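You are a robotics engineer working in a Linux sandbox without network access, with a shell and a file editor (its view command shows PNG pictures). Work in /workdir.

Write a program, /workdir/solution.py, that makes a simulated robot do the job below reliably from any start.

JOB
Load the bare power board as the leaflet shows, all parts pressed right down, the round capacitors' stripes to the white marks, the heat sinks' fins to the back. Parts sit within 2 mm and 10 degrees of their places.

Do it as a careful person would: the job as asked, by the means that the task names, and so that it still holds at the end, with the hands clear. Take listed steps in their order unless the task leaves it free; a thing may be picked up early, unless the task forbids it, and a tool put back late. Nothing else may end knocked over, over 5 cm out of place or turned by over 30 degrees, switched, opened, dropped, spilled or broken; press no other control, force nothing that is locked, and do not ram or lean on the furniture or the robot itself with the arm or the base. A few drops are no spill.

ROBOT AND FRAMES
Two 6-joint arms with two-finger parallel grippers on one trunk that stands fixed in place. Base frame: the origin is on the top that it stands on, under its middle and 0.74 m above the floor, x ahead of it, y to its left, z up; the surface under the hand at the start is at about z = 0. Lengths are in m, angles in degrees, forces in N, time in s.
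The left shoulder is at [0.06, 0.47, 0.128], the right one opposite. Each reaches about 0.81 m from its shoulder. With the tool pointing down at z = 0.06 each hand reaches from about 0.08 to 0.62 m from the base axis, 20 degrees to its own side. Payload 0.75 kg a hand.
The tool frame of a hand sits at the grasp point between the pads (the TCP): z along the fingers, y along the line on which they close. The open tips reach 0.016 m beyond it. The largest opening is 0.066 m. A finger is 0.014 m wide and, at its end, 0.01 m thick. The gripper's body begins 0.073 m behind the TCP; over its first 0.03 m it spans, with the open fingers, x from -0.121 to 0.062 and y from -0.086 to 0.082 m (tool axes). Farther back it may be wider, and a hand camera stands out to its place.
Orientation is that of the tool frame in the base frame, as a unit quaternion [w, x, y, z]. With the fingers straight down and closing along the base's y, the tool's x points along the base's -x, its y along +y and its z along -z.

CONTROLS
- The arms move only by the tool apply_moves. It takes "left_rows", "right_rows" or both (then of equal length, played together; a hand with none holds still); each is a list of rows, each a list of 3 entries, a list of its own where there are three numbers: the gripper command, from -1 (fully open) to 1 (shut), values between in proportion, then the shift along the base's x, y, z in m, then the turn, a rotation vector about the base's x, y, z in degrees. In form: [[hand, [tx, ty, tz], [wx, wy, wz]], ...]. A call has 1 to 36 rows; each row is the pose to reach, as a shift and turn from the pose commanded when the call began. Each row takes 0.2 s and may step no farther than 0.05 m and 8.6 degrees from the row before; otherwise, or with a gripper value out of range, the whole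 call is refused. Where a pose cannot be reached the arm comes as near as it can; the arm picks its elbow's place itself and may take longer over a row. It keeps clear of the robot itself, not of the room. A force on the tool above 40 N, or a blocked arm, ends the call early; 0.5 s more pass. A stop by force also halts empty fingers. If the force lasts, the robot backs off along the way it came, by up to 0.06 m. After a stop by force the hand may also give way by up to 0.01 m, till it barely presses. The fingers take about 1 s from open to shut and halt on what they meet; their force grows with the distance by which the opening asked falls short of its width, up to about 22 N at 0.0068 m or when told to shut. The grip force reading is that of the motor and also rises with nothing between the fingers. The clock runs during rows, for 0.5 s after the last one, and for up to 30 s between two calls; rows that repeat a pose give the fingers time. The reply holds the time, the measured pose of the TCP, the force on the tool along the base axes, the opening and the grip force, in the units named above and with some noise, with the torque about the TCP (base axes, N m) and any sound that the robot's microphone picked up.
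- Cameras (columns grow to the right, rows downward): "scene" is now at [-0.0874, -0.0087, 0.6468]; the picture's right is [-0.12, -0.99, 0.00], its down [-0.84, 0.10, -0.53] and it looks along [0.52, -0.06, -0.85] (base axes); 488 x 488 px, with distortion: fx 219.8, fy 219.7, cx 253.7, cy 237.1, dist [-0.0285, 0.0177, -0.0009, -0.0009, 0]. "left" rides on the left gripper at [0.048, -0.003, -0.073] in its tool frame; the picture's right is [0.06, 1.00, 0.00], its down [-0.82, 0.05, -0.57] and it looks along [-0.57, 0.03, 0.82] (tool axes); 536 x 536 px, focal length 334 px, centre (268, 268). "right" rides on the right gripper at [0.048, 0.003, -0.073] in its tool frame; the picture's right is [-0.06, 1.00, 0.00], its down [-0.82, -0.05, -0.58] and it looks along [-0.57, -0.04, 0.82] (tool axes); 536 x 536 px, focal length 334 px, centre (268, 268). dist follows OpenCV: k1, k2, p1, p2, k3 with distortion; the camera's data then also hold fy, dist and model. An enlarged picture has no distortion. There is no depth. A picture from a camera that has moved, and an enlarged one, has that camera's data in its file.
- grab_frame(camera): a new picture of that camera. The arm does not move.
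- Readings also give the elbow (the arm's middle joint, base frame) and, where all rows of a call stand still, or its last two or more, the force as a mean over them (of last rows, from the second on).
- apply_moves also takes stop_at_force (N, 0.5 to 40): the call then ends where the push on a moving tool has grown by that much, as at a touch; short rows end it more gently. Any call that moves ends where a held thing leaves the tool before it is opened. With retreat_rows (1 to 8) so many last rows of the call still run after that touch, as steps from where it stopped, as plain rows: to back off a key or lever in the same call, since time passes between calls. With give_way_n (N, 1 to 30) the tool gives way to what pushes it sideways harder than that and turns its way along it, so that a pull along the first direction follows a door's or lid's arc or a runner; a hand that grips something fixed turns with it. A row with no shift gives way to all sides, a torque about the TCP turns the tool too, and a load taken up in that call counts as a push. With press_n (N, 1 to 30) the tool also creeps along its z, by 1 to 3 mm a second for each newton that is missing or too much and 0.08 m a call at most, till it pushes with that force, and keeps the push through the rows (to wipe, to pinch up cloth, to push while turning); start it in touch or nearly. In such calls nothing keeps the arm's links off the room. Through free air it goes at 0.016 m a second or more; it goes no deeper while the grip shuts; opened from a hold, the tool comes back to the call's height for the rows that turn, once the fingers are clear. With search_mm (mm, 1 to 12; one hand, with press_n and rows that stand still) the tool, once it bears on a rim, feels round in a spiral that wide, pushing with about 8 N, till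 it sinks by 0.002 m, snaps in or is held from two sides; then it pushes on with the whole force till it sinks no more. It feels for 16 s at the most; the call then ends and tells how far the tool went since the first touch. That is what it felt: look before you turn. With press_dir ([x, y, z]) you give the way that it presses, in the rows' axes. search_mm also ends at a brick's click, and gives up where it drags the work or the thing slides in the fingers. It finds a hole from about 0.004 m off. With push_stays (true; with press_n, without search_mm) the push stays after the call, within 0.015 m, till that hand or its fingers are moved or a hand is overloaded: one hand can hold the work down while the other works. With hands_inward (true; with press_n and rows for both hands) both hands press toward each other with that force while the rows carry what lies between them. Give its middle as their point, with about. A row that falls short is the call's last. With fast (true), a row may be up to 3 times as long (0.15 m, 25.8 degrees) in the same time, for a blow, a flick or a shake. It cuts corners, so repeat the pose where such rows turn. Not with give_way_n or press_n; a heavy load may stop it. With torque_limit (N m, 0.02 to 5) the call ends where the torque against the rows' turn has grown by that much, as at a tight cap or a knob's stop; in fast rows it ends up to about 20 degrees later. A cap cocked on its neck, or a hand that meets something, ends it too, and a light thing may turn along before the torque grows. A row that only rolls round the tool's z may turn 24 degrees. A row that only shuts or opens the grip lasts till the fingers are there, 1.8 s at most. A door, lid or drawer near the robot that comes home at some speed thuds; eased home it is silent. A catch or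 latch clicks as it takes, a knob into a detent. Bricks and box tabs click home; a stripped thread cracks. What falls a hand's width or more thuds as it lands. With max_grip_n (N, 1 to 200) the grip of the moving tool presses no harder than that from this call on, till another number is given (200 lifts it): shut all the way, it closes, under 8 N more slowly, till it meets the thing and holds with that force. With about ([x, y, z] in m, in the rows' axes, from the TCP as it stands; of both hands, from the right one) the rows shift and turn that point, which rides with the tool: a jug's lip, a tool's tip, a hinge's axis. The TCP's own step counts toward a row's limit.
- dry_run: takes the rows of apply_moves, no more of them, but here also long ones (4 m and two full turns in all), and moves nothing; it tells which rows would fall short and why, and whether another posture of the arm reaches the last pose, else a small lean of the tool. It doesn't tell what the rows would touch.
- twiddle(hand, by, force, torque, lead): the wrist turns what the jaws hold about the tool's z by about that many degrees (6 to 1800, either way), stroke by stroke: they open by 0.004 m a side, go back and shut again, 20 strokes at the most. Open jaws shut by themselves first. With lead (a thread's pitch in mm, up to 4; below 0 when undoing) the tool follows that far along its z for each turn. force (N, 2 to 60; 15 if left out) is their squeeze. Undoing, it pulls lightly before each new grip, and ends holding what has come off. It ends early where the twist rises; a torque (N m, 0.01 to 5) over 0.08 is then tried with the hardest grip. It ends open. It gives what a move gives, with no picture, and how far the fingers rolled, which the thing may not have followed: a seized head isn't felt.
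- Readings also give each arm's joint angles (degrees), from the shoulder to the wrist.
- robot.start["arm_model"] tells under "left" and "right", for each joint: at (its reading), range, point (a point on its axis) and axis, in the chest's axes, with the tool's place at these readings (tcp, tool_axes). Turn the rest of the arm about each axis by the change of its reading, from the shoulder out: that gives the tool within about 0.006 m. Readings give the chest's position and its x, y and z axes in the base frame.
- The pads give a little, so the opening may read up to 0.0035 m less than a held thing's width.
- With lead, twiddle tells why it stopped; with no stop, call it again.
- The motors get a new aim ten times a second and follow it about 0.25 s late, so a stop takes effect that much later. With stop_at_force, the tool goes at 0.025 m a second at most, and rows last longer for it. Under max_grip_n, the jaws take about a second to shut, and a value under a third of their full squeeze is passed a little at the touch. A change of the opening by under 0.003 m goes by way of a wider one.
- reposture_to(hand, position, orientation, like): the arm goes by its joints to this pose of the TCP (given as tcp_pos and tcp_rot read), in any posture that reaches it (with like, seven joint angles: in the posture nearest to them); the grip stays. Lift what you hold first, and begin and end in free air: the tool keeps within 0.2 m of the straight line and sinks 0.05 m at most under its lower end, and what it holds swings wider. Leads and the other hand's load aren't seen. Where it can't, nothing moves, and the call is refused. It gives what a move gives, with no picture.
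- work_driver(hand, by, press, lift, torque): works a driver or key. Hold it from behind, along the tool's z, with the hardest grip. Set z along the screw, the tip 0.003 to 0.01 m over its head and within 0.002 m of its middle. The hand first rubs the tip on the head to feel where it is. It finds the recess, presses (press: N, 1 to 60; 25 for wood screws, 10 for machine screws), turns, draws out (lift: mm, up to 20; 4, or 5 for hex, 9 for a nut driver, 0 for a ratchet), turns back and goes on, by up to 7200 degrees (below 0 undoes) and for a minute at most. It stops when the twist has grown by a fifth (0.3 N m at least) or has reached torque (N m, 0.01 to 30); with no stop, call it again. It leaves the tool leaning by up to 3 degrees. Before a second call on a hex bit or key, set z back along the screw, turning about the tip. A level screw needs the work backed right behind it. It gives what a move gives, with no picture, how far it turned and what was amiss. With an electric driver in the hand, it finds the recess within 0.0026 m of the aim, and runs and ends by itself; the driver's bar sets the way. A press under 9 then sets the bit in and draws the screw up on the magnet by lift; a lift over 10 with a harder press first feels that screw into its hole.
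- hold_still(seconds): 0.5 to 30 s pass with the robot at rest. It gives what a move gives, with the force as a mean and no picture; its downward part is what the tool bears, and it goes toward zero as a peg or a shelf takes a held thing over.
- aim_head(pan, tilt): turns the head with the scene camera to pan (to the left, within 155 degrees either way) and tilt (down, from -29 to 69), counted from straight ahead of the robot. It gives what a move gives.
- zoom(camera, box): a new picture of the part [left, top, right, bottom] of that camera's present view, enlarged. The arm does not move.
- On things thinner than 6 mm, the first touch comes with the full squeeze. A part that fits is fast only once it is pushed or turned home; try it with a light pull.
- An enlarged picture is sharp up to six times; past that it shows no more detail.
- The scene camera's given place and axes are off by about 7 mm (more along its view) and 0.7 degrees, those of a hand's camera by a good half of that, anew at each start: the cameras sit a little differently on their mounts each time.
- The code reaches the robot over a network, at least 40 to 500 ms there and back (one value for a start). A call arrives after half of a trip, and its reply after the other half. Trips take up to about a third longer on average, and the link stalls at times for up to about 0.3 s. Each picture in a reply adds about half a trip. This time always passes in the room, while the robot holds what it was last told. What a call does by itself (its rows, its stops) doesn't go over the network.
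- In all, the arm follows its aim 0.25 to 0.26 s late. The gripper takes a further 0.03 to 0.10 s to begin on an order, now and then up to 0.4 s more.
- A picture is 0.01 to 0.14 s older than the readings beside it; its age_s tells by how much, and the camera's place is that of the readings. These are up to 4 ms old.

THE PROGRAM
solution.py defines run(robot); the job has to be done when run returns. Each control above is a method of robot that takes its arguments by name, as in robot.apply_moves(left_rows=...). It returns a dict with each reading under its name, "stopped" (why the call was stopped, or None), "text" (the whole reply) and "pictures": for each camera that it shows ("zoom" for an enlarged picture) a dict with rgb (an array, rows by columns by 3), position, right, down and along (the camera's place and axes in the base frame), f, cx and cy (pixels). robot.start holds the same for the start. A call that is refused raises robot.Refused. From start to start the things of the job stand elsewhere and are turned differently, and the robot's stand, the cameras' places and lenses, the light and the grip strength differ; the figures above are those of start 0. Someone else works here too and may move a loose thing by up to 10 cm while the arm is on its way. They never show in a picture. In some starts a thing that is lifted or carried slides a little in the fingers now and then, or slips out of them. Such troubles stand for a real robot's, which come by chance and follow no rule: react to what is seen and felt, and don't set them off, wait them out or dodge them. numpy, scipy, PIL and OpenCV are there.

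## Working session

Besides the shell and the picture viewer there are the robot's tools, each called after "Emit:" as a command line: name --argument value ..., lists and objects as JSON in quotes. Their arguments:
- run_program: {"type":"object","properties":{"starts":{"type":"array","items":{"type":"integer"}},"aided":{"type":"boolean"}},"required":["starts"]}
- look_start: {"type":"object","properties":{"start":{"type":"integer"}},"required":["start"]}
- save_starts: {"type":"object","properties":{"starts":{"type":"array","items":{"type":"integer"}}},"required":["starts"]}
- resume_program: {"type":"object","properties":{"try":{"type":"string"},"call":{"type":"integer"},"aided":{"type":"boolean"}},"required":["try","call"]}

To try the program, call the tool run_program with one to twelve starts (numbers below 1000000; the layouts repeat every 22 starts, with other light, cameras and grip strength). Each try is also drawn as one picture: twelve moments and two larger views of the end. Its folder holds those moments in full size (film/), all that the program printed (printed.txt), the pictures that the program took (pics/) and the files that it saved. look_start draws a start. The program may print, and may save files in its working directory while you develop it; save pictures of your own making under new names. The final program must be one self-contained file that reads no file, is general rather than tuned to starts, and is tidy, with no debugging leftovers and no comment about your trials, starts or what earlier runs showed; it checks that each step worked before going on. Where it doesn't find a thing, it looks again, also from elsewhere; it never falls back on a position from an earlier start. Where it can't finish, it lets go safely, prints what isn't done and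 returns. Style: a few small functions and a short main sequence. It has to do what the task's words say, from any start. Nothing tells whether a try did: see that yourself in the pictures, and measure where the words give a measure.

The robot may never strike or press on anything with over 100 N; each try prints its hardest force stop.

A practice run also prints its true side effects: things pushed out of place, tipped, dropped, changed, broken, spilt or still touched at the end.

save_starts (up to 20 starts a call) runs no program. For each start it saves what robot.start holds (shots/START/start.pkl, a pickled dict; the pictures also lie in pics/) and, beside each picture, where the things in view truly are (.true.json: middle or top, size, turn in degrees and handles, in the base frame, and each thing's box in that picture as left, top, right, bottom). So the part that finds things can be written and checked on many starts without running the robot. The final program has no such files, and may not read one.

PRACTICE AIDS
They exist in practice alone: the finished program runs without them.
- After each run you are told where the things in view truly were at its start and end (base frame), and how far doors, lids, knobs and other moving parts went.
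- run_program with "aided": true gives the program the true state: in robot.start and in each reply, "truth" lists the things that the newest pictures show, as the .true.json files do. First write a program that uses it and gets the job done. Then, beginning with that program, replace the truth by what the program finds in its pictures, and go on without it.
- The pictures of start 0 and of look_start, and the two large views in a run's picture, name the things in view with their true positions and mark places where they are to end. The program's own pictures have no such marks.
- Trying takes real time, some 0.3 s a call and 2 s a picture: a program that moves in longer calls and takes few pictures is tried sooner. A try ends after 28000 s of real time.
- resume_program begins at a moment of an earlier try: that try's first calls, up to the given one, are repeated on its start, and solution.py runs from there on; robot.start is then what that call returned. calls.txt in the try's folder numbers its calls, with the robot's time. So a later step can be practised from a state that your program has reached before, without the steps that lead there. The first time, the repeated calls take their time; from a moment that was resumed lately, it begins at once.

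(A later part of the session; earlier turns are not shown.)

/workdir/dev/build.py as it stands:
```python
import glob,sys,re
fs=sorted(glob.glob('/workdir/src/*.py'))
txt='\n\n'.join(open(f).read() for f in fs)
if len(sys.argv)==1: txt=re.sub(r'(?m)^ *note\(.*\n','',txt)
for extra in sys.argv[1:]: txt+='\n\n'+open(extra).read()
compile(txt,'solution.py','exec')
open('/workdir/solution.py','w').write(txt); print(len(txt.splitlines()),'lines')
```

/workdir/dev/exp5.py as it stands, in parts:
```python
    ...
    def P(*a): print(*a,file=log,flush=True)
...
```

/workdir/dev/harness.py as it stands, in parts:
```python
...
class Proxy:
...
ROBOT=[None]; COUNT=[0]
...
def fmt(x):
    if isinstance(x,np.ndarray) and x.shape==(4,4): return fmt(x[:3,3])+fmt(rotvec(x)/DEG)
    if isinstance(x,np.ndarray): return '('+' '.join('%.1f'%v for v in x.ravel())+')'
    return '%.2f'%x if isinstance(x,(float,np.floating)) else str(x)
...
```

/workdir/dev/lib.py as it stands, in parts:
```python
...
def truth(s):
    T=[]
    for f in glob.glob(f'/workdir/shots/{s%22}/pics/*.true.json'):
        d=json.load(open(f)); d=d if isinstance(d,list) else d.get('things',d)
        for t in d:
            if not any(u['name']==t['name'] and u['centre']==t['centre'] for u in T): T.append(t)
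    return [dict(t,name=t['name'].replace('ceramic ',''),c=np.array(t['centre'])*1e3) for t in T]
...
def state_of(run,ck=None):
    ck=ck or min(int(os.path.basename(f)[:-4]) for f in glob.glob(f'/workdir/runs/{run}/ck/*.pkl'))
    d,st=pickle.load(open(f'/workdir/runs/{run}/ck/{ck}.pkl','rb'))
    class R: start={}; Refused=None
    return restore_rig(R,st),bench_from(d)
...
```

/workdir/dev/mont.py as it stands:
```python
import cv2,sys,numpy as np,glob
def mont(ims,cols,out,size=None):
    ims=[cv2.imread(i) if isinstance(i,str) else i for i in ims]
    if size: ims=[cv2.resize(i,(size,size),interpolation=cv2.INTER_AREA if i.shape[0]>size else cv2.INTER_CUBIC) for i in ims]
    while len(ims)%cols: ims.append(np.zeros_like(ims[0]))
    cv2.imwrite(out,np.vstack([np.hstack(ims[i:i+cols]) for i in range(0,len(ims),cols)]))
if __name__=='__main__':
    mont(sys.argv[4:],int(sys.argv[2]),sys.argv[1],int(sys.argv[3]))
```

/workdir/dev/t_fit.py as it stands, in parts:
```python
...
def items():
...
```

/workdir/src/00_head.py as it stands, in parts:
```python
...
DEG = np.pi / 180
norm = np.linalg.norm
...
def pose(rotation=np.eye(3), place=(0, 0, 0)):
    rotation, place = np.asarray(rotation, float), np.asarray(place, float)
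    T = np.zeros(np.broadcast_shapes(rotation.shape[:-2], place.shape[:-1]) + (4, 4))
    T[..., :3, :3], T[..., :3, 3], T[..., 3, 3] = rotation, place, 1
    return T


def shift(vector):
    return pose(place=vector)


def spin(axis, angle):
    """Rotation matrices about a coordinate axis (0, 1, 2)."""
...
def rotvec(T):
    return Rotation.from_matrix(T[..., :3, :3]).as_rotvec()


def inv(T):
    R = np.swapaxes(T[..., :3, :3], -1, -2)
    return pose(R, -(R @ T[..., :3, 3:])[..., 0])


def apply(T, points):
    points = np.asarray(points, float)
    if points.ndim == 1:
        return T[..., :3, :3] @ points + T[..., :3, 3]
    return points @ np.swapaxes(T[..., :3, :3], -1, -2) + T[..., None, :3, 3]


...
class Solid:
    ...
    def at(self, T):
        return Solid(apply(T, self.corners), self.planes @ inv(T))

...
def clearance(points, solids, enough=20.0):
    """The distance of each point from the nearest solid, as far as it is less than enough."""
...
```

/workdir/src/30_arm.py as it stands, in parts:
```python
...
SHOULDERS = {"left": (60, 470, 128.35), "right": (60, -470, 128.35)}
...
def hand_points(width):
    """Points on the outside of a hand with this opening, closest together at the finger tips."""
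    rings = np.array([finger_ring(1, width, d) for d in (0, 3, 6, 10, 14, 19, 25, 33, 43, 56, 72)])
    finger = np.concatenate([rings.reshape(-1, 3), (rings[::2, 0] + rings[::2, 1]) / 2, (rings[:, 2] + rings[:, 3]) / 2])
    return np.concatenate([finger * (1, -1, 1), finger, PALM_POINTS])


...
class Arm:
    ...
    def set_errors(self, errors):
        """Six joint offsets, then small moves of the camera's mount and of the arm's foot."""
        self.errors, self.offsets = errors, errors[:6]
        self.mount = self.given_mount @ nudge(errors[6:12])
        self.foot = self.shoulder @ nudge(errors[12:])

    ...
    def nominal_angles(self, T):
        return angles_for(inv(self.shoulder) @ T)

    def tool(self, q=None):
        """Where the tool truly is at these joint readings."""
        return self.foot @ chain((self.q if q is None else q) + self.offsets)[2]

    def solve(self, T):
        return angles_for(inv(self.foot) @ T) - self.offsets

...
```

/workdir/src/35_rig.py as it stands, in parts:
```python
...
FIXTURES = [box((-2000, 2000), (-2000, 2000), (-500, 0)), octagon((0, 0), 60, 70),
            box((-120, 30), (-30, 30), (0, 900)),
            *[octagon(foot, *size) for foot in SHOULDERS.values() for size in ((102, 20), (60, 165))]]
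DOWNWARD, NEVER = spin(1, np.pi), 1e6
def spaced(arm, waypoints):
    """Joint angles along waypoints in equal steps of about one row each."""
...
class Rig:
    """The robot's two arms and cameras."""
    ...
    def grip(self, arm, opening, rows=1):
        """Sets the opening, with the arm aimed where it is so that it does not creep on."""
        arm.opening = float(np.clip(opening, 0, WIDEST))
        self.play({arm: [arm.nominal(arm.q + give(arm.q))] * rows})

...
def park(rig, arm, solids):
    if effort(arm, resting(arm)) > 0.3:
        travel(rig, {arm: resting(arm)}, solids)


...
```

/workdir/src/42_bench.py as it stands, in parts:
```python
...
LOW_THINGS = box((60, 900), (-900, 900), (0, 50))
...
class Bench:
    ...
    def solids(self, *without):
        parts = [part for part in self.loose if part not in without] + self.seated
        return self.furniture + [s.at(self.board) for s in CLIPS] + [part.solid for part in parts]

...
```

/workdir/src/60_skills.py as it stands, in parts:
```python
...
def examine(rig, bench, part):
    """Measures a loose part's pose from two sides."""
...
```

Emit:
run_program --starts '[0]'

```text
start 0: the program ran to its end; ended at 64 s after 77 calls; force stops 0; side effects: none; picture: runs/015_start0/film.png
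truly, at the start (base frame, m): bare power board middle [0.35, -0.085, 0.026], turned -90.0 degrees; main transformer middle [0.278, 0.377, 0.02], turned 163.0 degrees; standby transformer middle [0.53, -0.374, 0.012], turned -120.0 degrees; output capacitor middle [0.35, -0.3, 0.025], turned -90.0 degrees; output capacitor middle [0.319, -0.559, 0.008], turned -6.0 degrees; output capacitor middle [0.35, 0.215, 0.025], turned -90.0 degrees; line choke middle [0.498, 0.4, 0.009], turned 140.0 degrees; ring choke middle [0.13, -0.312, 0.012], turned -128.0 degrees; mains capacitor middle [0.499, -0.306, 0.013], turned 78.0 degrees; mains capacitor middle [0.216, -0.301, 0.017], turned -74.0 degrees; relay middle [0.168, -0.342, 0.011], turned 64.0 degrees; bridge rectifier middle [0.322, 0.347, 0.01], turned 91.0 degrees; mains header middle [0.243, 0.353, 0.012], turned 75.0 degrees; output header middle [0.429, -0.548, 0.005], turned -160.0 degrees; heat sink middle [0.523, 0.245, 0.017], turned 97.0 degrees; heat sink middle [0.182, -0.422, 0.012], turned -72.0 degrees
truly, at the end (base frame, m): bare power board middle [0.35, -0.085, 0.026], turned -90.0 degrees; main transformer middle [0.278, 0.377, 0.02], turned 163.0 degrees; standby transformer middle [0.53, -0.374, 0.012], turned -120.0 degrees; output capacitor middle [0.35, -0.3, 0.025], turned -90.0 degrees; output capacitor middle [0.319, -0.559, 0.008], turned -6.0 degrees; output capacitor middle [0.35, 0.215, 0.025], turned -90.0 degrees; line choke middle [0.498, 0.4, 0.009], turned 140.0 degrees; ring choke middle [0.13, -0.312, 0.012], turned -128.0 degrees; mains capacitor middle [0.499, -0.306, 0.013], turned 78.0 degrees; mains capacitor middle [0.216, -0.301, 0.017], turned -74.0 degrees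; relay middle [0.168, -0.342, 0.011], turned 64.0 degrees; bridge rectifier middle [0.322, 0.347, 0.01], turned 91.0 degrees; mains header middle [0.243, 0.353, 0.012], turned 75.0 degrees; output header middle [0.429, -0.548, 0.005], turned -160.0 degrees; heat sink middle [0.523, 0.245, 0.017], turned 97.0 degrees; heat sink middle [0.182, -0.422, 0.012], turned -72.0 degrees
```

```bash
cd /workdir; head -c 5000 runs/015_start0/log.txt; echo; echo ......; tail -n 45 runs/015_start0/log.txt | cut -c1-700
```

```text
0 0 25 leeway [34, 34, 33, 33, 33, 31, 29, 27, 25, 24, 22, 20, 18, 16, 15, 13, 11, 10, 8, 7, 5, 4, 3, 1, 0] {'stopped': None, 'text': "right hand would fall short: row 18, 19, 20, 21, 22, 23, 24, 25 (row 18: the arm would meet the robot's body; short by 0.01 m and 0.0 degrees; no clear posture reaches the last pose from here)", 'right hand would fall short': "row 18, 19, 20, 21, 22, 23, 24, 25 (row 18: the arm would meet the robot's body; short by 0.01 m and 0.0 degrees; no clear posture reaches the last pose from here)"}
0 0 80 leeway [46, 44, 42, 40, 38, 36, 35, 33, 31, 29, 28, 26, 24, 23, 21, 20, 19, 17, 16, 15, 14, 13, 12, 11, 10] {'stopped': None, 'text': "right hand would fall short: row 20, 21, 22, 23, 24, 25 (row 20: the arm would meet the robot's body; short by 0.012 m and 0.0 degrees; no clear posture reaches the last pose from here)", 'right hand would fall short': "row 20, 21, 22, 23, 24, 25 (row 20: the arm would meet the robot's body; short by 0.012 m and 0.0 degrees; no clear posture reaches the last pose from here)"}
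0 0 170 leeway [43, 43, 43, 43, 43, 43, 42, 42, 42, 41, 40, 40, 38, 37, 36, 35, 34, 33, 32, 31, 29, 27, 26, 24, 22] {'stopped': None, 'text': 'every row is in reach', 'every row is in reach': ''}
0 15 25 leeway [51, 50, 48, 46, 44, 41, 39, 37, 35, 33, 31, 29, 27, 25, 23, 22, 20, 18, 16, 14, 13, 11, 9, 8, 6] {'stopped': None, 'text': "right hand would fall short: row 19, 20, 21, 22, 23, 24, 25 (row 19: the arm would meet the robot's body; short by 0.007 m and 0.0 degrees; no clear posture reaches the last pose from here)", 'right hand would fall short': "row 19, 20, 21, 22, 23, 24, 25 (row 19: the arm would meet the robot's body; short by 0.007 m and 0.0 degrees; no clear posture reaches the last pose from here)"}
0 15 80 leeway [45, 46, 46, 47, 47, 46, 44, 42, 40, 38, 36, 34, 32, 31, 29, 27, 25, 24, 22, 21, 19, 18, 16, 15, 14] {'stopped': None, 'text': "right hand would fall short: row 19, 20, 21, 22, 23, 24, 25 (row 19: the arm would meet the robot's body; short by 0.006 m and 0.0 degrees; no clear posture reaches the last pose from here)", 'right hand would fall short': "row 19, 20, 21, 22, 23, 24, 25 (row 19: the arm would meet the robot's body; short by 0.006 m and 0.0 degrees; no clear posture reaches the last pose from here)"}
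0 15 170 leeway [29, 29, 29, 29, 30, 30, 30, 30, 30, 29, 29, 29, 28, 28, 27, 27, 26, 25, 24, 24, 22, 21, 20, 19, 17] {'stopped': None, 'text': 'every row is in reach', 'every row is in reach': ''}
0 30 25 leeway [40, 41, 42, 43, 44, 44, 45, 46, 44, 42, 40, 38, 36, 34, 32, 29, 27, 26, 24, 22, 20, 18, 16, 14, 12] {'stopped': None, 'text': "right hand would fall short: row 20, 21, 22, 23, 24, 25 (row 20: the arm would meet the robot's body; short by 0.006 m and 0.0 degrees; no clear posture reaches the last pose from here)", 'right hand would fall short': "row 20, 21, 22, 23, 24, 25 (row 20: the arm would meet the robot's body; short by 0.006 m and 0.0 degrees; no clear posture reaches the last pose from here)"}
0 30 80 leeway [30, 31, 32, 33, 34, 34, 35, 35, 36, 36, 37, 37, 38, 38, 36, 34, 32, 30, 28, 26, 25, 23, 21, 20, 18] {'stopped': None, 'text': "right hand would fall short: row 19, 20, 21, 22, 23, 24, 25 (row 19: the arm would meet the robot's body; short by 0.009 m and 0.0 degrees; no clear posture reaches the last pose from here)", 'right hand would fall short': "row 19, 20, 21, 22, 23, 24, 25 (row 19: the arm would meet the robot's body; short by 0.009 m and 0.0 degrees; no clear posture reaches the last pose from here)"}
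0 30 170 leeway [15, 15, 16, 16, 17, 17, 18, 18, 18, 18, 19, 19, 19, 19, 18, 18, 18, 18, 17, 17, 16, 15, 14, 14, 13] {'stopped': None, 'text': 'every row is in reach', 'every row is in reach': ''}
0 42 25 leeway [28, 29, 30, 31, 32, 33, 34, 35, 36, 37, 38, 39, 40, 40, 38, 35, 33, 31, 29, 27, 25, 23, 21, 19, 17] {'stopped': None, 'text': "right hand would fall short: row 20, 21, 22, 23, 24, 25 (row 20: the arm would meet the robot's body; short by 0.005 m and 0.0 degrees; no clear posture reaches the last pose from here)", 'right hand would fall short': "row 20, 21, 22, 23, 24, 25 (row 20: the arm would meet the robot's body; short by 0.005 m and 0.0 degrees; no clear posture reaches the last pose from here)"}
0 42 80 leeway [19, 20, 21, 22, 23, 24, 25, 26, 27, 27, 28, 29, 29, 30, 30, 31, 31, 31, 32, 30, 28, 27, 25, 23, 21] {'stopped': None, 'text': "right hand would fall short: row 19, 20, 21, 22, 23, 24, 25 (row 19: the arm would meet the robot's body; short by 0.011 m and 0.0 degrees; no clear posture reaches the last pose from here)", 'right hand would fall short': "row 19, 20, 21, 22, 23, 24, 25 (row 19: the arm would meet the robot's body; short by 0.011 m and 0.0 degrees; no clear posture reaches the last pose from here)"}
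0 42 170 leeway [4, 5, 6, 7, 8, 8, 9, 9, 10, 10, 11, 11, 11, 11, 12, 12, 12, 12, 11, 11, 11, 11, 10, 10, 9] {'stopped': None, 'text': 'every row is in reach', 'every row is in reach': ''}
45 0 25 leew
......
left_tcp_pos: [0.2884, 0.4194, 0.2087]
left_tcp_rot: [0.003, 0.174, 0.985, 0.003]
left_contact_force: [0.1, 0.1, 0.6]
left_wrist_torque: [-0.03, 0.03, 0.01]
left_gripper_width: 0.0661
left_grip_force: 0.1
left_joint angles: [12.8, -23.8, 0.0, 117.3, -0.4, 86.2, -7.2]
left_elbow: [-0.0057, 0.4841, 0.4268]
right_tcp_pos: [0.367, -0.3596, 0.1542]
right_tcp_rot: [-0.008, -0.172, 0.985, -0.003]
right_contact_force: [-6.9, -3.0, -2.9]
right_wrist_torque: [0.1, -0.18, 0.02]
right_gripper_width: 0.066
right_grip_force: 0.0
right_joint angles: [19.9, -3.8, 0.0, 108.7, -0.2, 76.0, 0.1]
right_elbow: [0.0978, -0.4548, 0.4324]
chest position: [0.0, -0.0001, 0.1279]
chest axes: [[1.0, 0.0, 0.0], [0.0, 1.0, 0.0], [0.0, 0.0, 1.0]]
head pan, tilt: [-6.8, 58.1] T (370.1 -357.1 160.0)(-31.3 177.3 0.0) tool (367.0 -359.6 154.2)(30.9 -176.5 0.5)
   resid (-0.6 1.4 2.8 1.0 -1.1 -1.6)
   resid (-1.0 2.1 -0.8 0.0 2.7 -2.0)
   resid (0.3 0.3 -2.6 1.0 -0.8 2.3)
reposture 1.5 time: 58.4
left_tcp_pos: [0.2884, 0.4194, 0.2087]
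left_tcp_rot: [0.004, 0.174, 0.985, 0.003]
left_contact_force: [-0.2, -0.3, -0.3]
left_wrist_torque: [0.0, 0.04, 0.02]
left_gripper_width: 0.0661
left_grip_force: 0.0
left_joint angles: [12.8, -23.8, 0.0, 117.3, -0.4, 86.2, -7.2]
left_elbow: [-0.0057, 0.4841, 0.4268]
right_tcp_pos: [0.4329, -0.335, 0.1139]
right_tcp_rot: [-0.094, -0.421, 0.902, 0.008]
right_contact_force: [-7.8, -3.9, -1.5]
right_wrist_torque: [0.11, -0.16, -0.02]
right_gripper_width: 0.066
right_grip_force: 0.1
right_joint angles: [19.9, 17.4, 0.0, 89.4, 0.0, 84.1, -30.1]
right_elbow: [0.1989, -0.4221, 0.397]
chest position: [0.0, -0.0001, 0.1279]
chest axes: [[1.0, 0.0, 0.0], [0.0, 1.0, 0.0], [0.0, 0.0, 1.0]]
head pan, tilt: [-6.8, 58.1] T (435.9 -333.2 120.0)(71.9 -154.1 -1.3) tool (432.9 -335.0 113.9)(71.5 -153.3 -1.4)
   resid (-0.6 1.3 -3.1 1.0 -1.2 -2.6)
   resid (-0.7 -0.8 4.3 1.0 -4.5 -0.7)
   resid (-0.1 0.1 -2.0 1.0 -0.2 -0.1)
```

```bash
cd /workdir; python3 - <<'EOF'
import re
for l in open('runs/015_start0/log.txt'):
    m=re.match(r'(-?\d+) (\d+) (\d+) (leeway (\[.*?\])|refused)(.*)',l)
    if m:
        t=re.search(r"'text': [\"'](.*?)[\"'], ",l)
        s=t.group(1) if t else l
        r=re.search(r'row (\d+): ([^;]*);',s)
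        print(m.group(1),m.group(2),m.group(3), 'first short r=%d'%(310-10*int(r.group(1))) if r else s[:80], r.group(2) if r else '')
EOF
grep -n -A22 '^aim' runs/015_start0/log.txt | grep -v 'left_\|chest\|elbow\|head pan' | cut -c1-400 | head -50; cat runs/014_start12/printed.txt | grep -n -B6 -A3 'did not arrive' | head -30;  grep -c . runs/014_start12/calls.txt; tail -n 30 runs/014_start12/calls.txt | cut -c1-200
```

```text
0 0 25 first short r=130 the arm would meet the robot's body
0 0 80 first short r=110 the arm would meet the robot's body
0 0 170 every row is in reach 
0 15 25 first short r=120 the arm would meet the robot's body
0 15 80 first short r=120 the arm would meet the robot's body
0 15 170 every row is in reach 
0 30 25 first short r=110 the arm would meet the robot's body
0 30 80 first short r=120 the arm would meet the robot's body
0 30 170 every row is in reach 
0 42 25 first short r=110 the arm would meet the robot's body
0 42 80 first short r=120 the arm would meet the robot's body
0 42 170 every row is in reach 
45 0 25 first short r=170 the arm would meet the robot's body
45 0 80 first short r=140 the arm would meet the robot's body
45 0 170 every row is in reach 
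45 15 25 first short r=160 the arm would meet the robot's body
45 15 80 first short r=150 the arm would meet the robot's body
45 15 170 every row is in reach 
45 30 25 first short r=140 the arm would meet the robot's body
45 30 80 first short r=150 the arm would meet the robot's body
45 30 170 every row is in reach 
45 42 25 first short r=140 the arm would meet the robot's body
45 42 80 first short r=140 the arm would meet the robot's body
45 42 170 first short r=60 the arm would meet the robot's body
90 0 25 first short r=170 the arm would meet the robot's body
90 0 80 first short r=150 the arm would meet the robot's body
90 0 170 every row is in reach 
90 15 25 first short r=160 the arm would meet the robot's body
90 15 80 first short r=160 the arm would meet the robot's body
90 15 170 every row is in reach 
90 30 25 first short r=150 the arm would meet the robot's body
90 30 80 first short r=150 the arm would meet the robot's body
90 30 170 first short r=60 the arm would meet the robot's body
90 42 25 first short r=150 the arm would meet the robot's body
90 42 80 first short r=100 the arm would meet the robot's body
90 42 170 first short r=60 the arm would meet the robot's body
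135 0 25 first short r=160 the arm would meet the robot's body
135 0 80 first short r=130 the arm would meet the robot's body
135 0 170 every row is in reach 
135 15 25 first short r=150 the arm would meet the robot's body
135 15 80 first short r=140 the arm would meet the robot's body
135 15 170 every row is in reach 
135 30 25 first short r=130 the arm would meet the robot's body
135 30 80 first short r=140 the arm would meet the robot's body
135 30 170 every row is in reach 
135 42 25 first short r=130 the arm would meet the robot's body
135 42 80 first short r=130 the arm would meet the robot's body
135 42 170 every row is in reach 
-90 0 25 first short r=170 the arm would meet the robot's body
-90 0 80 first short r=150 the arm would meet the robot's body
-90 0 170 every row is in reach 
-90 15 25 first short r=160 the arm would meet the robot's body
-90 15 80 first short r=160 the arm would meet the robot's body
-90 15 170 every row is in reach 
-90 30 25 first short r=150 the arm would meet the robot's body
-90 30 80 first short r=150 the arm would meet the robot's body
-90 30 170 first short r=60 the arm would meet the robot's body
-90 42 25 first short r=150 the arm would meet the robot's body
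-90 42 80 first short r=100 the arm would meet the robot's body
-90 42 170 first short r=60 the arm would meet the robot's body
61:aim (346.4 -365.8 147.3)(-31.2 175.7 0.4) tool (342.8 -369.9 139.0)(-30.7 177.3 -0.1)
62-None time: 47.6
71-right_tcp_pos: [0.1556, -0.4365, 0.1373]
72-right_tcp_rot: [-0.002, -0.172, 0.985, -0.002]
73-right_contact_force: [3.5, 2.7, 2.0]
74-right_wrist_torque: [0.08, -0.19, 0.0]
75-right_gripper_width: 0.066
76-right_grip_force: 0.1
77-right_joint angles: [19.7, -51.2, 0.0, 146.1, -0.2, 85.5, -0.2]
79-right joints allow a turn about the tool's z of: [170.0, -170.0]
83:aim (154.0 -435.8 140.0)(-31.3 177.3 0.0) tool (155.6 -436.5 137.3)(31.1 -176.9 0.4)
85-None time: 50.5
94-right_tcp_pos: [0.3179, -0.3779, 0.1325]
95-right_tcp_rot: [-0.013, -0.172, 0.985, -0.004]
96-right_contact_force: [-5.7, -2.4, -0.4]
97-right_wrist_torque: [-0.08, 0.25, 0.01]
98-right_gripper_width: 0.066
99-right_grip_force: 0.2
100-right_joint angles: [19.8, -11.8, 0.0, 121.6, -0.2, 71.7, 0.0]
102-right joints allow a turn about the tool's z of: [170.0, -170.0]
106:aim (323.1 -374.2 140.0)(-31.3 177.3 0.0) tool (317.9 -377.9 132.5)(30.8 -175.9 0.7)
107-reposture 1.2999999999999972 time: 51.8
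116-right_tcp_pos: [0.367, -0.3596, 0.1542]
117-right_tcp_rot: [-0.008, -0.172, 0.985, -0.003]
118-right_contact_force: [-6.9, -3.0, -2.9]
119-right_wrist_torque: [0.1, -0.18, 0.02]
120-right_gripper_width: 0.066
121-right_grip_force: 0.0
122-right_joint angles: [19.9, -3.8, 0.0, 108.7, -0.2, 76.0, 0.1]
127-   resid (-0.6 1.4 2.8 1.0 -1.1 -1.6)
128-   resid (-1.0 2.1 -0.8 0.0 2.7 -2.0)
31-103 290 spot output header 21 0.50 at (227.8 305.0 12.4) moved (0.0 0.0 -0.0) (-0.0 -0.0 0.0)
32-106 302 spot heat sink 4 0.40 at (227.8 341.1 11.4) moved (-0.0 0.0 -0.0) (0.0 0.0 -0.0)
33-107 302 spot heat sink 32 0.50 at (-139.5 431.5 21.7) moved (-0.0 0.0 0.0) (0.0 -0.0 -0.0)
34-110 319 spot reservoir capacitor 38 0.71 at (202.3 585.0 25.9) moved (-0.0 -0.0 -0.0) (-0.0 0.0 -0.0)
35-known [('bridge rectifier', 2), ('fuse', 1), ('fuse cover', 1), ('heat sink', 3), ('line choke', 1), ('main transformer', 1), ('mains capacitor', 2), ('mains header', 1), ('output capacitor', 3), ('output header', 4), ('relay', 1), ('reservoir capacitor', 2), ('ring choke', 1), ('standby transformer', 1)]
36-110 319 checkpoint ==== filled 0 loose 24 cpu 216
37:the left arm did not arrive
38-111 331 checkpoint ==== filled 0 loose 24 cpu 218
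39:the left arm did not arrive
40-112 333 checkpoint ==== filled 0 loose 24 cpu 218
41:the left arm did not arrive
42-113 335 checkpoint ==== filled 0 loose 24 cpu 218
43:the left arm did not arrive
44-not done: Slot(name='heat sink', x=-37, y=64, z=0.0)
45-114 336 checkpoint ==== filled 0 loose 24 cpu 219
46:the left arm did not arrive
47-115 342 checkpoint ==== filled 0 loose 24 cpu 223
48:the left arm did not arrive
49-116 343 checkpoint ==== filled 0 loose 24 cpu 223
50:the left arm did not arrive
51-117 345 checkpoint ==== filled 0 loose 24 cpu 223
52:the left arm did not arrive
53-not done: Slot(name='reservoir capacitor', x=-100, y=17, z=0.0)
54-118 346 checkpoint ==== filled 0 loose 24 cpu 224
55:the left arm did not arrive
56-119 350 checkpoint ==== filled 0 loose 24 cpu 225
57:the left arm did not arrive
58-120 352 checkpoint ==== filled 0 loose 24 cpu 225
59:the left arm did not arrive
60-121 354 checkpoint ==== filled 0 loose 24 cpu 226
126
97 283.4 s grab_frame
98 286.8 s apply_moves
99 286.9 s grab_frame
100 289.7 s apply_moves
101 289.8 s grab_frame
102 290.0 s zoom
103 295.3 s zoom
104 301.8 s apply_moves
105 301.9 s grab_frame
106 302.2 s zoom
107 309.6 s zoom
108 319.4 s apply_moves
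109 319.7 s grab_frame
110 319.9 s zoom
111 331.4 s apply_moves
112 333.0 s apply_moves
113 334.6 s apply_moves
114 336.1 s apply_moves
115 341.9 s apply_moves
116 343.4 s apply_moves
117 344.9 s apply_moves
118 346.4 s apply_moves
119 350.1 s apply_moves
120 351.8 s apply_moves
121 353.5 s apply_moves
122 355.3 s apply_moves
123 359.1 s apply_moves
124 360.4 s apply_moves
125 361.8 s apply_moves
126 363.2 s apply_moves
```

```bash
cd /workdir; cat dev/fake.py; cat > dev/t_short.py <<'EOF'
from lib import *
for ck in (110,111,112):
    rig,b=state_of('014_start12',ck)
    a=rig.arms[0]; print(ck,fmt(a.q/DEG),fmt(a.tool()),'aim',fmt(a.aim),fmt(a.nominal_angles(a.aim)/DEG))
rig,b=state_of('014_start12',110)
print([(p.name,p.middle) for p in b.loose if p.name=='heat sink'])
def follow(routes,slow=1):
    for arm,w in routes.items():
        print(arm.name)
        fine,length=spaced(arm,w)
        for q in fine[::4].tolist()+[w[-1]]:
            q=np.array(q); T=arm.tool(q); P=apply(T,hand_points(66)); r=norm(P[:,:2]-arm.shoulder[:2,3],axis=1); k=r.argmin()
            print('  ',fmt(q/DEG),fmt(T[:3,3]),'nearest r %.0f z %.0f'%(r[k],P[k,2]),'upper %.0f'%clearance(P,arm.solids(q)[:1],99).min())
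    raise SystemExit
rig.follow=follow
for p in b.loose:
    if p.name=='heat sink':
        try: examine(rig,b,p)
        except SystemExit: pass
EOF
cd dev; python3 t_short.py
```

```text
"""kinematics-only stand-in robot for smoke tests"""
from lib import *
class Fake:
    class Refused(Exception): pass
    def __init__(s,n=1):
        s.start=pickle.load(open(f'/workdir/shots/{n}/start.pkl','rb')); s.arms={h:Arm(h,s.start) for h in SHOULDERS}; s.t=0; s.w={h:66 for h in SHOULDERS}
    def reply(s):
        r={'stopped':None,'text':'','time':s.t}
        for h,a in s.arms.items():
            q=a.q/DEG*((-1,1,1,-1,1,-1) if h=='left' else 1)
            r.update({h+'_joint angles':np.insert(q,2,0),h+'_tcp_pos':a.nominal(a.q)[:3,3]/1e3,h+'_gripper_width':s.w[h]/1e3,h+'_contact_force':[0,0,0]})
        return r
    def apply_moves(s,**k):
        for h,a in s.arms.items():
            rows=k.get(h+'_rows')
            if rows is None: continue
            assert len(rows)<=36; prev=a.aim; n=len(rows)
            for g,t,w in rows:
                T=pose(Rotation.from_rotvec(w,degrees=True).as_matrix()@a.aim[:3,:3],a.aim[:3,3]+np.array(t)*1e3)
                assert norm(T[:3,3]-prev[:3,3])<50 and norm(rotvec(T@inv(prev)))<8.6*DEG; prev=T
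                q=a.nominal_angles(T); d=q-give(q)-a.q; a.q=a.q+d-np.clip(d,-FRICTION,FRICTION)
            a.aim=T; s.w[h]=(1-g)*33
        s.t+=0.2*n+0.7; return s.reply()
    def grab_frame(s,camera):
        a=s.arms[camera]; C=a.nominal(a.q)@a.given_mount; p=dict(s.start['pictures'][camera]); src=rawview(p)
        if not hasattr(s,'src'): s.src=rawview(s.start['pictures']['left'])
        v=View(None,p['f'],(267.5,267.5),C); px=np.stack(np.meshgrid(np.arange(536),np.arange(536)),-1)
        p.update(position=C[:3,3]/1e3,right=C[:3,0],down=C[:3,1],along=C[:3,2],rgb=sample(s.src.rgb,s.src.project(v.on_level(px,37.5))))
        return {'pictures':{camera:p}}
    def zoom(s,camera,box): return {'pictures':{'zoom':s.grab_frame(camera)['pictures'][camera]}}
if __name__=='__main__':
    os.chdir('/tmp'); r=Fake(8); t=time.time(); run(r); print(r.t,time.time()-t)
110 (-36.0 -6.3 123.6 0.2 106.1 -42.0) (188.0 382.7 154.7)(7.8 -141.7 -39.0) aim (188.5 377.2 155.3)(7.6 -144.0 -35.0) (-36.3 -7.4 122.8 0.3 106.2 -42.4)
111 (-20.6 -10.1 136.4 11.1 95.1 -30.6) (184.8 467.8 114.7)(8.7 -142.3 -39.3) aim (169.1 503.2 95.1)(7.8 -143.6 -36.2) (-12.8 -13.2 142.7 16.4 90.0 -24.9)
112 (-20.3 -10.2 136.4 11.1 95.3 -30.4) (184.6 468.8 115.4)(8.9 -142.1 -39.2) aim (169.1 503.2 95.1)(7.8 -143.6 -36.2) (-12.8 -13.2 142.7 16.4 90.0 -24.9)
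[('heat sink', array([459.55, 434.3 ,  26.48])), ('heat sink', array([148.41, 554.55,  19.6 ])), ('heat sink', array([-135.49,  430.18,   24.35]))]
left
   (-36.0 -6.3 123.6 0.2 106.1 -42.0) (188.0 382.7 154.7) nearest r 125 z 165 upper 49
   (-34.1 -4.4 121.8 4.6 99.2 -40.2) (222.5 383.6 138.5) nearest r 157 z 146 upper 75
   (-32.2 -2.5 120.0 9.0 92.4 -38.4) (259.1 385.8 125.2) nearest r 186 z 209 upper 99
   (-30.3 -0.5 118.2 13.3 85.5 -36.6) (297.0 388.8 114.9) nearest r 205 z 193 upper 99
   (-28.4 1.4 116.4 17.7 78.6 -34.7) (335.6 392.5 107.7) nearest r 228 z 179 upper 99
   (-26.5 3.3 114.6 22.1 71.8 -32.9) (374.4 396.5 103.4) nearest r 254 z 167 upper 99
   (-24.6 5.2 112.8 26.4 64.9 -31.1) (412.6 400.4 101.8) nearest r 279 z 200 upper 99
   (-24.6 5.2 112.8 26.4 64.9 -31.1) (412.6 400.4 101.8) nearest r 279 z 200 upper 99
left
   (-36.0 -6.3 123.6 0.2 106.1 -42.0) (188.0 382.7 154.7) nearest r 125 z 165 upper 49
   (-32.2 -7.3 126.7 2.9 103.4 -39.2) (190.6 403.9 144.1) nearest r 120 z 154 upper 40
   (-28.3 -8.2 129.9 5.5 100.7 -36.3) (190.9 425.3 133.9) nearest r 116 z 144 upper 31
   (-24.4 -9.2 133.1 8.1 98.0 -33.5) (188.9 446.4 124.3) nearest r 114 z 134 upper 22
   (-20.6 -10.1 136.3 10.8 95.3 -30.7) (184.6 467.0 115.1) nearest r 105 z 205 upper 21
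   (-16.7 -11.1 139.5 13.4 92.5 -27.8) (178.1 486.8 106.4) nearest r 94 z 196 upper 24
   (-12.8 -12.1 142.6 16.0 89.8 -25.0) (169.6 505.5 98.1) nearest r 86 z 188 upper 16
   (-12.8 -12.1 142.6 16.0 89.8 -25.0) (169.6 505.5 98.1) nearest r 86 z 188 upper 16
left
   (-36.0 -6.3 123.6 0.2 106.1 -42.0) (188.0 382.7 154.7) nearest r 125 z 165 upper 49
   (-46.9 -6.1 123.3 -5.9 107.2 -36.2) (154.0 347.2 158.0) nearest r 122 z 165 upper 49
   (-57.8 -6.0 123.0 -12.1 108.3 -30.4) (112.6 321.3 163.4) nearest r 123 z 167 upper 49
   (-68.7 -5.8 122.7 -18.2 109.5 -24.6) (66.3 306.4 170.7) nearest r 128 z 170 upper 51
   (-79.6 -5.6 122.4 -24.4 110.6 -18.8) (17.9 303.3 179.9) nearest r 135 z 174 upper 54
   (-90.4 -5.5 122.0 -30.5 111.7 -13.0) (-29.6 311.9 190.8) nearest r 144 z 187 upper 58
   (-101.3 -5.3 121.7 -36.7 112.8 -7.3) (-73.7 331.7 203.3) nearest r 154 z 205 upper 62
   (-102.2 -4.3 123.9 -36.9 109.8 -5.9) (-78.5 335.0 188.9) nearest r 153 z 190 upper 59
   (-103.3 -2.9 126.8 -37.3 105.9 -4.2) (-84.2 340.6 169.8) nearest r 151 z 176 upper 55
   (-104.5 -1.6 129.6 -37.6 102.0 -2.4) (-88.9 347.6 151.2) nearest r 148 z 163 upper 50
   (-105.6 -0.3 132.5 -38.0 98.0 -0.6) (-92.5 356.0 132.9) nearest r 142 z 145 upper 47
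   (-106.8 1.1 135.4 -38.3 94.1 1.2) (-94.9 365.5 115.2) nearest r 136 z 128 upper 42
   (-107.9 2.4 138.2 -38.6 90.2 2.9) (-96.1 376.2 98.2) nearest r 128 z 119 upper 38
   (-108.2 2.7 139.0 -38.7 89.2 3.4) (-96.1 379.0 94.0) nearest r 126 z 115 upper 36
```

```bash
cd /workdir/dev; cat > t_self.py <<'EOF'
from lib import *
import re
rig,b=state_of('014_start12',110); arm=rig.arms[1]; arm.set_errors(np.zeros(18))
sh=arm.shoulder[:3,3]*(1,1,0)
def T_of(r,z,lean,yaw,az=20): return shift(sh)@pose(spin(2,az*DEG))@pose(spin(1,lean*DEG)@spin(2,yaw*DEG)@DOWNWARD,(r,0,z))
for l in open('../runs/015_start0/log.txt'):
    m=re.match(r'(-?\d+) (\d+) (\d+) (leeway (\[.*?\])|refused)(.*)',l)
    if m:
        r=re.search(r'row (\d+): ([^;]*); short by ([\d.]+)',l)
        yaw,lean,z=map(int,m.groups()[:3])
        r=310-10*int(r.group(1))+1000*float(r.group(3)) if r else 60
        T=T_of(r,z,lean,yaw); q=arm.solve(T); P=apply(T,hand_points(66)); rr=norm(P[:,:2]-sh[:2],axis=1)
        print(yaw,lean,z,'stop r %.0f'%r,'upper %.0f'%clearance(P,arm.solids(q)[:1],99).min(),' r(z<40,<100,<140,<180,<220)',[int(rr[P[:,2]<h].min(initial=999)) for h in (40,100,140,180,220)])
D=[]
for s in range(20):
    for t in truth(s):
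        for S in SHOULDERS.values(): D.append((norm(t['c'][:2]-S[:2]),s,t['name']))
print(sorted(D)[:25])
EOF
python3 t_self.py
```

```text
0 0 25 stop r 140 upper 26  r(z<40,<100,<140,<180,<220) [129, 70, 70, 70, 70]
0 0 80 stop r 122 upper 3  r(z<40,<100,<140,<180,<220) [999, 109, 101, 53, 53]
0 0 170 stop r 60 upper 4  r(z<40,<100,<140,<180,<220) [999, 999, 999, 56, 52]
0 15 25 stop r 127 upper 13  r(z<40,<100,<140,<180,<220) [119, 119, 76, 76, 76]
0 15 80 stop r 126 upper 5  r(z<40,<100,<140,<180,<220) [999, 118, 118, 75, 75]
0 15 170 stop r 60 upper -0  r(z<40,<100,<140,<180,<220) [999, 999, 999, 57, 57]
0 30 25 stop r 116 upper 20  r(z<40,<100,<140,<180,<220) [105, 105, 87, 87, 87]
0 30 80 stop r 129 upper 31  r(z<40,<100,<140,<180,<220) [999, 118, 118, 100, 100]
0 30 170 stop r 60 upper -8  r(z<40,<100,<140,<180,<220) [999, 999, 999, 55, 55]
0 42 25 stop r 115 upper 30  r(z<40,<100,<140,<180,<220) [103, 103, 103, 103, 103]
0 42 80 stop r 131 upper 45  r(z<40,<100,<140,<180,<220) [999, 118, 118, 118, 118]
0 42 170 stop r 60 upper -12  r(z<40,<100,<140,<180,<220) [999, 999, 999, 54, 54]
45 0 25 stop r 178 upper 33  r(z<40,<100,<140,<180,<220) [135, 111, 111, 111, 111]
45 0 80 stop r 151 upper 17  r(z<40,<100,<140,<180,<220) [999, 104, 86, 86, 86]
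45 0 170 stop r 60 upper -18  r(z<40,<100,<140,<180,<220) [999, 999, 999, 26, 17]
45 15 25 stop r 164 upper 31  r(z<40,<100,<140,<180,<220) [126, 115, 115, 115, 115]
45 15 80 stop r 154 upper 29  r(z<40,<100,<140,<180,<220) [999, 116, 108, 105, 105]
45 15 170 stop r 60 upper -19  r(z<40,<100,<140,<180,<220) [999, 999, 999, 30, 28]
45 30 25 stop r 150 upper 42  r(z<40,<100,<140,<180,<220) [116, 116, 116, 116, 116]
45 30 80 stop r 155 upper 42  r(z<40,<100,<140,<180,<220) [999, 121, 121, 121, 121]
45 30 170 stop r 60 upper -24  r(z<40,<100,<140,<180,<220) [999, 999, 999, 31, 31]
45 42 25 stop r 152 upper 58  r(z<40,<100,<140,<180,<220) [119, 119, 119, 119, 119]
45 42 80 stop r 147 upper 39  r(z<40,<100,<140,<180,<220) [999, 114, 114, 114, 114]
45 42 170 stop r 64 upper -25  r(z<40,<100,<140,<180,<220) [999, 999, 999, 35, 35]
90 0 25 stop r 178 upper 30  r(z<40,<100,<140,<180,<220) [131, 94, 94, 94, 94]
90 0 80 stop r 160 upper 17  r(z<40,<100,<140,<180,<220) [999, 109, 91, 77, 77]
90 0 170 stop r 60 upper -19  r(z<40,<100,<140,<180,<220) [999, 999, 999, 13, 2]
90 15 25 stop r 168 upper 27  r(z<40,<100,<140,<180,<220) [126, 116, 106, 106, 106]
90 15 80 stop r 164 upper 34  r(z<40,<100,<140,<180,<220) [999, 122, 114, 102, 102]
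90 15 170 stop r 60 upper -21  r(z<40,<100,<140,<180,<220) [999, 999, 999, 19, 13]
90 30 25 stop r 161 upper 48  r(z<40,<100,<140,<180,<220) [122, 122, 122, 122, 122]
90 30 80 stop r 160 upper 44  r(z<40,<100,<140,<180,<220) [999, 121, 121, 121, 121]
90 30 170 stop r 66 upper -23  r(z<40,<100,<140,<180,<220) [999, 999, 86, 28, 28]
90 42 25 stop r 160 upper 64  r(z<40,<100,<140,<180,<220) [123, 123, 123, 123, 123]
90 42 80 stop r 110 upper 12  r(z<40,<100,<140,<180,<220) [999, 73, 73, 73, 73]
90 42 170 stop r 67 upper -24  r(z<40,<100,<140,<180,<220) [999, 999, 80, 80, 30]
135 0 25 stop r 169 upper 19  r(z<40,<100,<140,<180,<220) [130, 103, 87, 87, 87]
135 0 80 stop r 141 upper 9  r(z<40,<100,<140,<180,<220) [999, 99, 79, 71, 71]
135 0 170 stop r 60 upper -15  r(z<40,<100,<140,<180,<220) [999, 999, 999, 31, 20]
135 15 25 stop r 155 upper 19  r(z<40,<100,<140,<180,<220) [122, 108, 96, 96, 96]
135 15 80 stop r 144 upper 19  r(z<40,<100,<140,<180,<220) [999, 109, 101, 97, 88]
135 15 170 stop r 60 upper -17  r(z<40,<100,<140,<180,<220) [999, 999, 999, 35, 31]
135 30 25 stop r 141 upper 19  r(z<40,<100,<140,<180,<220) [112, 112, 112, 109, 109]
135 30 80 stop r 144 upper 31  r(z<40,<100,<140,<180,<220) [999, 115, 115, 115, 112]
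135 30 170 stop r 60 upper -20  r(z<40,<100,<140,<180,<220) [999, 999, 999, 37, 37]
135 42 25 stop r 142 upper 38  r(z<40,<100,<140,<180,<220) [114, 114, 114, 114, 114]
135 42 80 stop r 140 upper 36  r(z<40,<100,<140,<180,<220) [999, 112, 112, 112, 112]
135 42 170 stop r 60 upper -23  r(z<40,<100,<140,<180,<220) [999, 999, 73, 37, 37]
-90 0 25 stop r 176 upper 30  r(z<40,<100,<140,<180,<220) [129, 92, 92, 92, 92]
-90 0 80 stop r 161 upper 18  r(z<40,<100,<140,<180,<220) [999, 110, 92, 78, 78]
-90 0 170 stop r 60 upper -19  r(z<40,<100,<140,<180,<220) [999, 999, 999, 13, 2]
-90 15 25 stop r 168 upper 27  r(z<40,<100,<140,<180,<220) [126, 116, 106, 106, 106]
-90 15 80 stop r 164 upper 34  r(z<40,<100,<140,<180,<220) [999, 122, 114, 102, 102]
-90 15 170 stop r 60 upper -21  r(z<40,<100,<140,<180,<220) [999, 999, 999, 19, 13]
-90 30 25 stop r 161 upper 48  r(z<40,<100,<140,<180,<220) [122, 122, 122, 122, 122]
-90 30 80 stop r 159 upper 43  r(z<40,<100,<140,<180,<220) [999, 120, 120, 120, 120]
-90 30 170 stop r 66 upper -23  r(z<40,<100,<140,<180,<220) [999, 999, 86, 28, 28]
-90 42 25 stop r 160 upper 64  r(z<40,<100,<140,<180,<220) [123, 123, 123, 123, 123]
-90 42 80 stop r 110 upper 12  r(z<40,<100,<140,<180,<220) [999, 73, 73, 73, 73]
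-90 42 170 stop r 67 upper -24  r(z<40,<100,<140,<180,<220) [999, 999, 80, 80, 30]
[(np.float64(131.10301293257908), 0, 'heat sink'), (np.float64(134.6476884316994), 13, 'output header'), (np.float64(137.00364958642524), 3, 'heat sink'), (np.float64(139.48835076808385), 16, 'reservoir capacitor'), (np.float64(139.83204210766573), 17, 'heat sink'), (np.float64(139.86421987055874), 10, 'main transformer'), (np.float64(140.42791745233566), 15, 'main transformer'), (np.float64(140.4314779527724), 5, 'reservoir capacitor'), (np.float64(142.43595051811886), 17, 'output header'), (np.float64(144.1700384962146), 13, 'line choke'), (np.float64(146.8638825579659), 18, 'reservoir capacitor'), (np.float64(149.21461054467824), 6, 'mains capacitor'), (np.float64(149.24141516348604), 1, 'heat sink'), (np.float64(149.78985279383915), 18, 'mains header'), (np.float64(150.81445554057476), 17, 'mains header'), (np.float64(152.97058540778355), 7, 'reservoir capacitor'), (np.float64(155.12897859523216), 14, 'reservoir capacitor'), (np.float64(157.05094714773293), 11, 'bridge rectifier'), (np.float64(161.6168308066954), 7, 'line choke'), (np.float64(167.47537132366656), 0, 'relay'), (np.float64(172.8120366178236), 0, 'ring choke'), (np.float64(173.23394586512194), 5, 'line choke'), (np.float64(173.90802166662698), 9, 'standby transformer'), (np.float64(174.80560631741764), 5, 'heat sink'), (np.float64(175.65022060902743), 16, 'line choke')]
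```

```bash
cd /workdir; cat > dev/exp6.py <<'EOF'
import re
def rows_for(arm,Ts,g):
    return [[g, ((T[:3, 3] - arm.aim[:3, 3]) / 1000).tolist(), (rotvec(T @ inv(arm.aim)) / DEG).tolist()] for T in Ts]
def run(robot):
    robot=ROBOT[0]=Proxy(robot); rig=Rig(robot)
    log=open('log.txt','w')
    def P(*a): print(*a,file=log,flush=True)
    solids = FIXTURES + [LOW_THINGS.at(shift(25 * Z))]
    park(rig,rig.arms[0],solids); park(rig,rig.arms[1],solids)
    def probe(arm,az,z,lean,yaw,g):
        sh=arm.shoulder[:3,3]*(1,1,0)
        def T_of(r): return shift(sh)@pose(spin(2,az*DEG))@pose(spin(1,lean*DEG)@spin(2,yaw*DEG)@DOWNWARD,(r,0,z))
        rs=np.arange(260,60,-10)
        try: t=robot.dry_run(**{arm.name+'_rows':rows_for(arm,[T_of(r) for r in rs],g)})['text']
        except robot.Refused as e: t=str(e)
        r=re.search(r'row (\d+): ([^;]*); short by ([\d.]+)',t)
        P(arm.name,az,z,lean,yaw,g,arm.opening,(270-10*int(r.group(1))+1000*float(r.group(3)),r.group(2)) if r else t)
    arm=rig.arms[1]
    for az in (-80,-45,-20,0,20,45,70,90,110):
        for z in (25,70): probe(arm,az,z,30,0,-1.0)
    for z in (10,40,55,85,95,105,115,125,135,145): probe(arm,0,z,30,0,-1.0)
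    for g in (-1.0,0.0,0.7):
        for yaw in (0,90): probe(arm,0,25,20,yaw,g)
    rig.grip(arm,20)
    for yaw in (0,90): probe(arm,0,25,20,yaw,0.4)
    for az in (-90,-45,-20,0,45): probe(rig.arms[0],az,25,30,0,-1.0)
EOF
python3 dev/build.py dev/harness.py dev/exp6.py; cd dev; python3 - <<'EOF'
from lib import *
for s in range(20):
    for t in truth(s):
        for k,S in SHOULDERS.items():
            d=t['c'][:2]-S[:2]
            if norm(d)<180: print(s,k,t['name'],d,'r %.0f az %.0f'%(norm(d),np.degrees(np.arctan2(d[1],d[0]))))
EOF
```

```text
2061 lines
0 right ring choke [ 70. 158.] r 173 az 66
0 right relay [108. 128.] r 167 az 50
0 right heat sink [122.  48.] r 131 az 21
1 right heat sink [108. 103.] r 149 az 44
3 right heat sink [137.  -1.] r 137 az -0
5 left line choke [ 111. -133.] r 173 az -50
5 right heat sink [139. 106.] r 175 az 37
5 left reservoir capacitor [136. -35.] r 140 az -14
6 right mains capacitor [148.  19.] r 149 az 7
7 left line choke [158.  34.] r 162 az 12
7 left reservoir capacitor [ 102. -114.] r 153 az -48
9 right standby transformer [ 88. 150.] r 174 az 60
10 left main transformer [131. -49.] r 140 az -21
11 left bridge rectifier [157.   4.] r 157 az 1
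13 left line choke [  92. -111.] r 144 az -50
13 right output header [119.  63.] r 135 az 28
14 right relay [151.  96.] r 179 az 32
14 left reservoir capacitor [ 116. -103.] r 155 az -42
15 left main transformer [  82. -114.] r 140 az -54
16 left line choke [ 143. -102.] r 176 az -35
16 left reservoir capacitor [136. -31.] r 139 az -13
17 left mains header [ 112. -101.] r 151 az -42
17 right output header [112.  88.] r 142 az 38
17 right heat sink [137.  28.] r 140 az 12
18 left mains header [126. -81.] r 150 az -33
18 left reservoir capacitor [  95. -112.] r 147 az -50
```

Emit:
run_program --starts '[0]'

```text
start 0: the program ran to its end; ended at 21 s after 44 calls; force stops 0; side effects: none; picture: runs/016_start0/film.png
truly, at the start (base frame, m): bare power board middle [0.35, -0.085, 0.026], turned -90.0 degrees; main transformer middle [0.278, 0.377, 0.02], turned 163.0 degrees; standby transformer middle [0.53, -0.374, 0.012], turned -120.0 degrees; output capacitor middle [0.35, -0.3, 0.025], turned -90.0 degrees; output capacitor middle [0.319, -0.559, 0.008], turned -6.0 degrees; output capacitor middle [0.35, 0.215, 0.025], turned -90.0 degrees; line choke middle [0.498, 0.4, 0.009], turned 140.0 degrees; ring choke middle [0.13, -0.312, 0.012], turned -128.0 degrees; mains capacitor middle [0.499, -0.306, 0.013], turned 78.0 degrees; mains capacitor middle [0.216, -0.301, 0.017], turned -74.0 degrees; relay middle [0.168, -0.342, 0.011], turned 64.0 degrees; bridge rectifier middle [0.322, 0.347, 0.01], turned 91.0 degrees; mains header middle [0.243, 0.353, 0.012], turned 75.0 degrees; output header middle [0.429, -0.548, 0.005], turned -160.0 degrees; heat sink middle [0.523, 0.245, 0.017], turned 97.0 degrees; heat sink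 middle [0.182, -0.422, 0.012], turned -72.0 degrees
truly, at the end (base frame, m): bare power board middle [0.35, -0.085, 0.026], turned -90.0 degrees; main transformer middle [0.278, 0.377, 0.02], turned 163.0 degrees; standby transformer middle [0.53, -0.374, 0.012], turned -120.0 degrees; output capacitor middle [0.35, -0.3, 0.025], turned -90.0 degrees; output capacitor middle [0.319, -0.559, 0.008], turned -6.0 degrees; output capacitor middle [0.35, 0.215, 0.025], turned -90.0 degrees; line choke middle [0.498, 0.4, 0.009], turned 140.0 degrees; ring choke middle [0.13, -0.312, 0.012], turned -128.0 degrees; mains capacitor middle [0.499, -0.306, 0.013], turned 78.0 degrees; mains capacitor middle [0.216, -0.301, 0.017], turned -74.0 degrees; relay middle [0.168, -0.342, 0.011], turned 64.0 degrees; bridge rectifier middle [0.322, 0.347, 0.01], turned 91.0 degrees; mains header middle [0.243, 0.353, 0.012], turned 75.0 degrees; output header middle [0.429, -0.548, 0.005], turned -160.0 degrees; heat sink middle [0.523, 0.245, 0.017], turned 97.0 degrees; heat sink middle [0.182, -0.422, 0.012], turned -72.0 degrees
```

```bash
cd /workdir; cat runs/016_start0/log.txt
```

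```text
right -80 25 30 0 -1.0 66.0 (110.0, "the arm would meet the robot's body")
right -80 70 30 0 -1.0 66.0 (122.0, "the arm would meet the robot's body")
right -45 25 30 0 -1.0 66.0 (116.0, "the arm would meet the robot's body")
right -45 70 30 0 -1.0 66.0 (129.0, "the arm would meet the robot's body")
right -20 25 30 0 -1.0 66.0 (116.0, "the arm would meet the robot's body")
right -20 70 30 0 -1.0 66.0 (129.0, "the arm would meet the robot's body")
right 0 25 30 0 -1.0 66.0 (114.0, "the arm would meet the robot's body")
right 0 70 30 0 -1.0 66.0 (126.0, "the arm would meet the robot's body")
right 20 25 30 0 -1.0 66.0 (116.0, "the arm would meet the robot's body")
right 20 70 30 0 -1.0 66.0 (129.0, "the arm would meet the robot's body")
right 45 25 30 0 -1.0 66.0 (115.0, "the arm would meet the robot's body")
right 45 70 30 0 -1.0 66.0 (129.0, "the arm would meet the robot's body")
right 70 25 30 0 -1.0 66.0 (111.0, "the arm would meet the robot's body")
right 70 70 30 0 -1.0 66.0 (124.0, "the arm would meet the robot's body")
right 90 25 30 0 -1.0 66.0 (112.0, "the arm would meet the robot's body")
right 90 70 30 0 -1.0 66.0 (125.0, "the arm would meet the robot's body")
right 110 25 30 0 -1.0 66.0 (111.0, "the arm would meet the robot's body")
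right 110 70 30 0 -1.0 66.0 (124.0, "the arm would meet the robot's body")
right 0 10 30 0 -1.0 66.0 (112.0, "the arm would meet the robot's body")
right 0 40 30 0 -1.0 66.0 (122.0, "the arm would meet the robot's body")
right 0 55 30 0 -1.0 66.0 (126.0, "the arm would meet the robot's body")
right 0 85 30 0 -1.0 66.0 (126.0, "the arm would meet the robot's body")
right 0 95 30 0 -1.0 66.0 (126.0, "the arm would meet the robot's body")
right 0 105 30 0 -1.0 66.0 (115.0, "the arm would meet the robot's body")
right 0 115 30 0 -1.0 66.0 (76.0, "the arm would meet the robot's body")
right 0 125 30 0 -1.0 66.0 every row is in reach
right 0 135 30 0 -1.0 66.0 every row is in reach
right 0 145 30 0 -1.0 66.0 every row is in reach
right 0 25 20 0 -1.0 66.0 (120.0, "the arm would meet the robot's body")
right 0 25 20 90 -1.0 66.0 (159.0, "the arm would meet the robot's body")
right 0 25 20 0 0.0 66.0 (120.0, "the arm would meet the robot's body")
right 0 25 20 90 0.0 66.0 (159.0, "the arm would meet the robot's body")
right 0 25 20 0 0.7 66.0 (120.0, "the arm would meet the robot's body")
right 0 25 20 90 0.7 66.0 (159.0, "the arm would meet the robot's body")
right 0 25 20 0 0.4 20.0 (121.0, "the arm would meet the robot's body")
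right 0 25 20 90 0.4 20.0 (136.0, "the arm would meet the robot's body")
left -90 25 30 0 -1.0 66.0 (115.0, "the arm would meet the robot's body")
left -45 25 30 0 -1.0 66.0 (117.0, "the arm would meet the robot's body")
left -20 25 30 0 -1.0 66.0 (117.0, "the arm would meet the robot's body")
left 0 25 30 0 -1.0 66.0 (114.0, "the arm would meet the robot's body")
left 45 25 30 0 -1.0 66.0 (116.0, "the arm would meet the robot's body")
```

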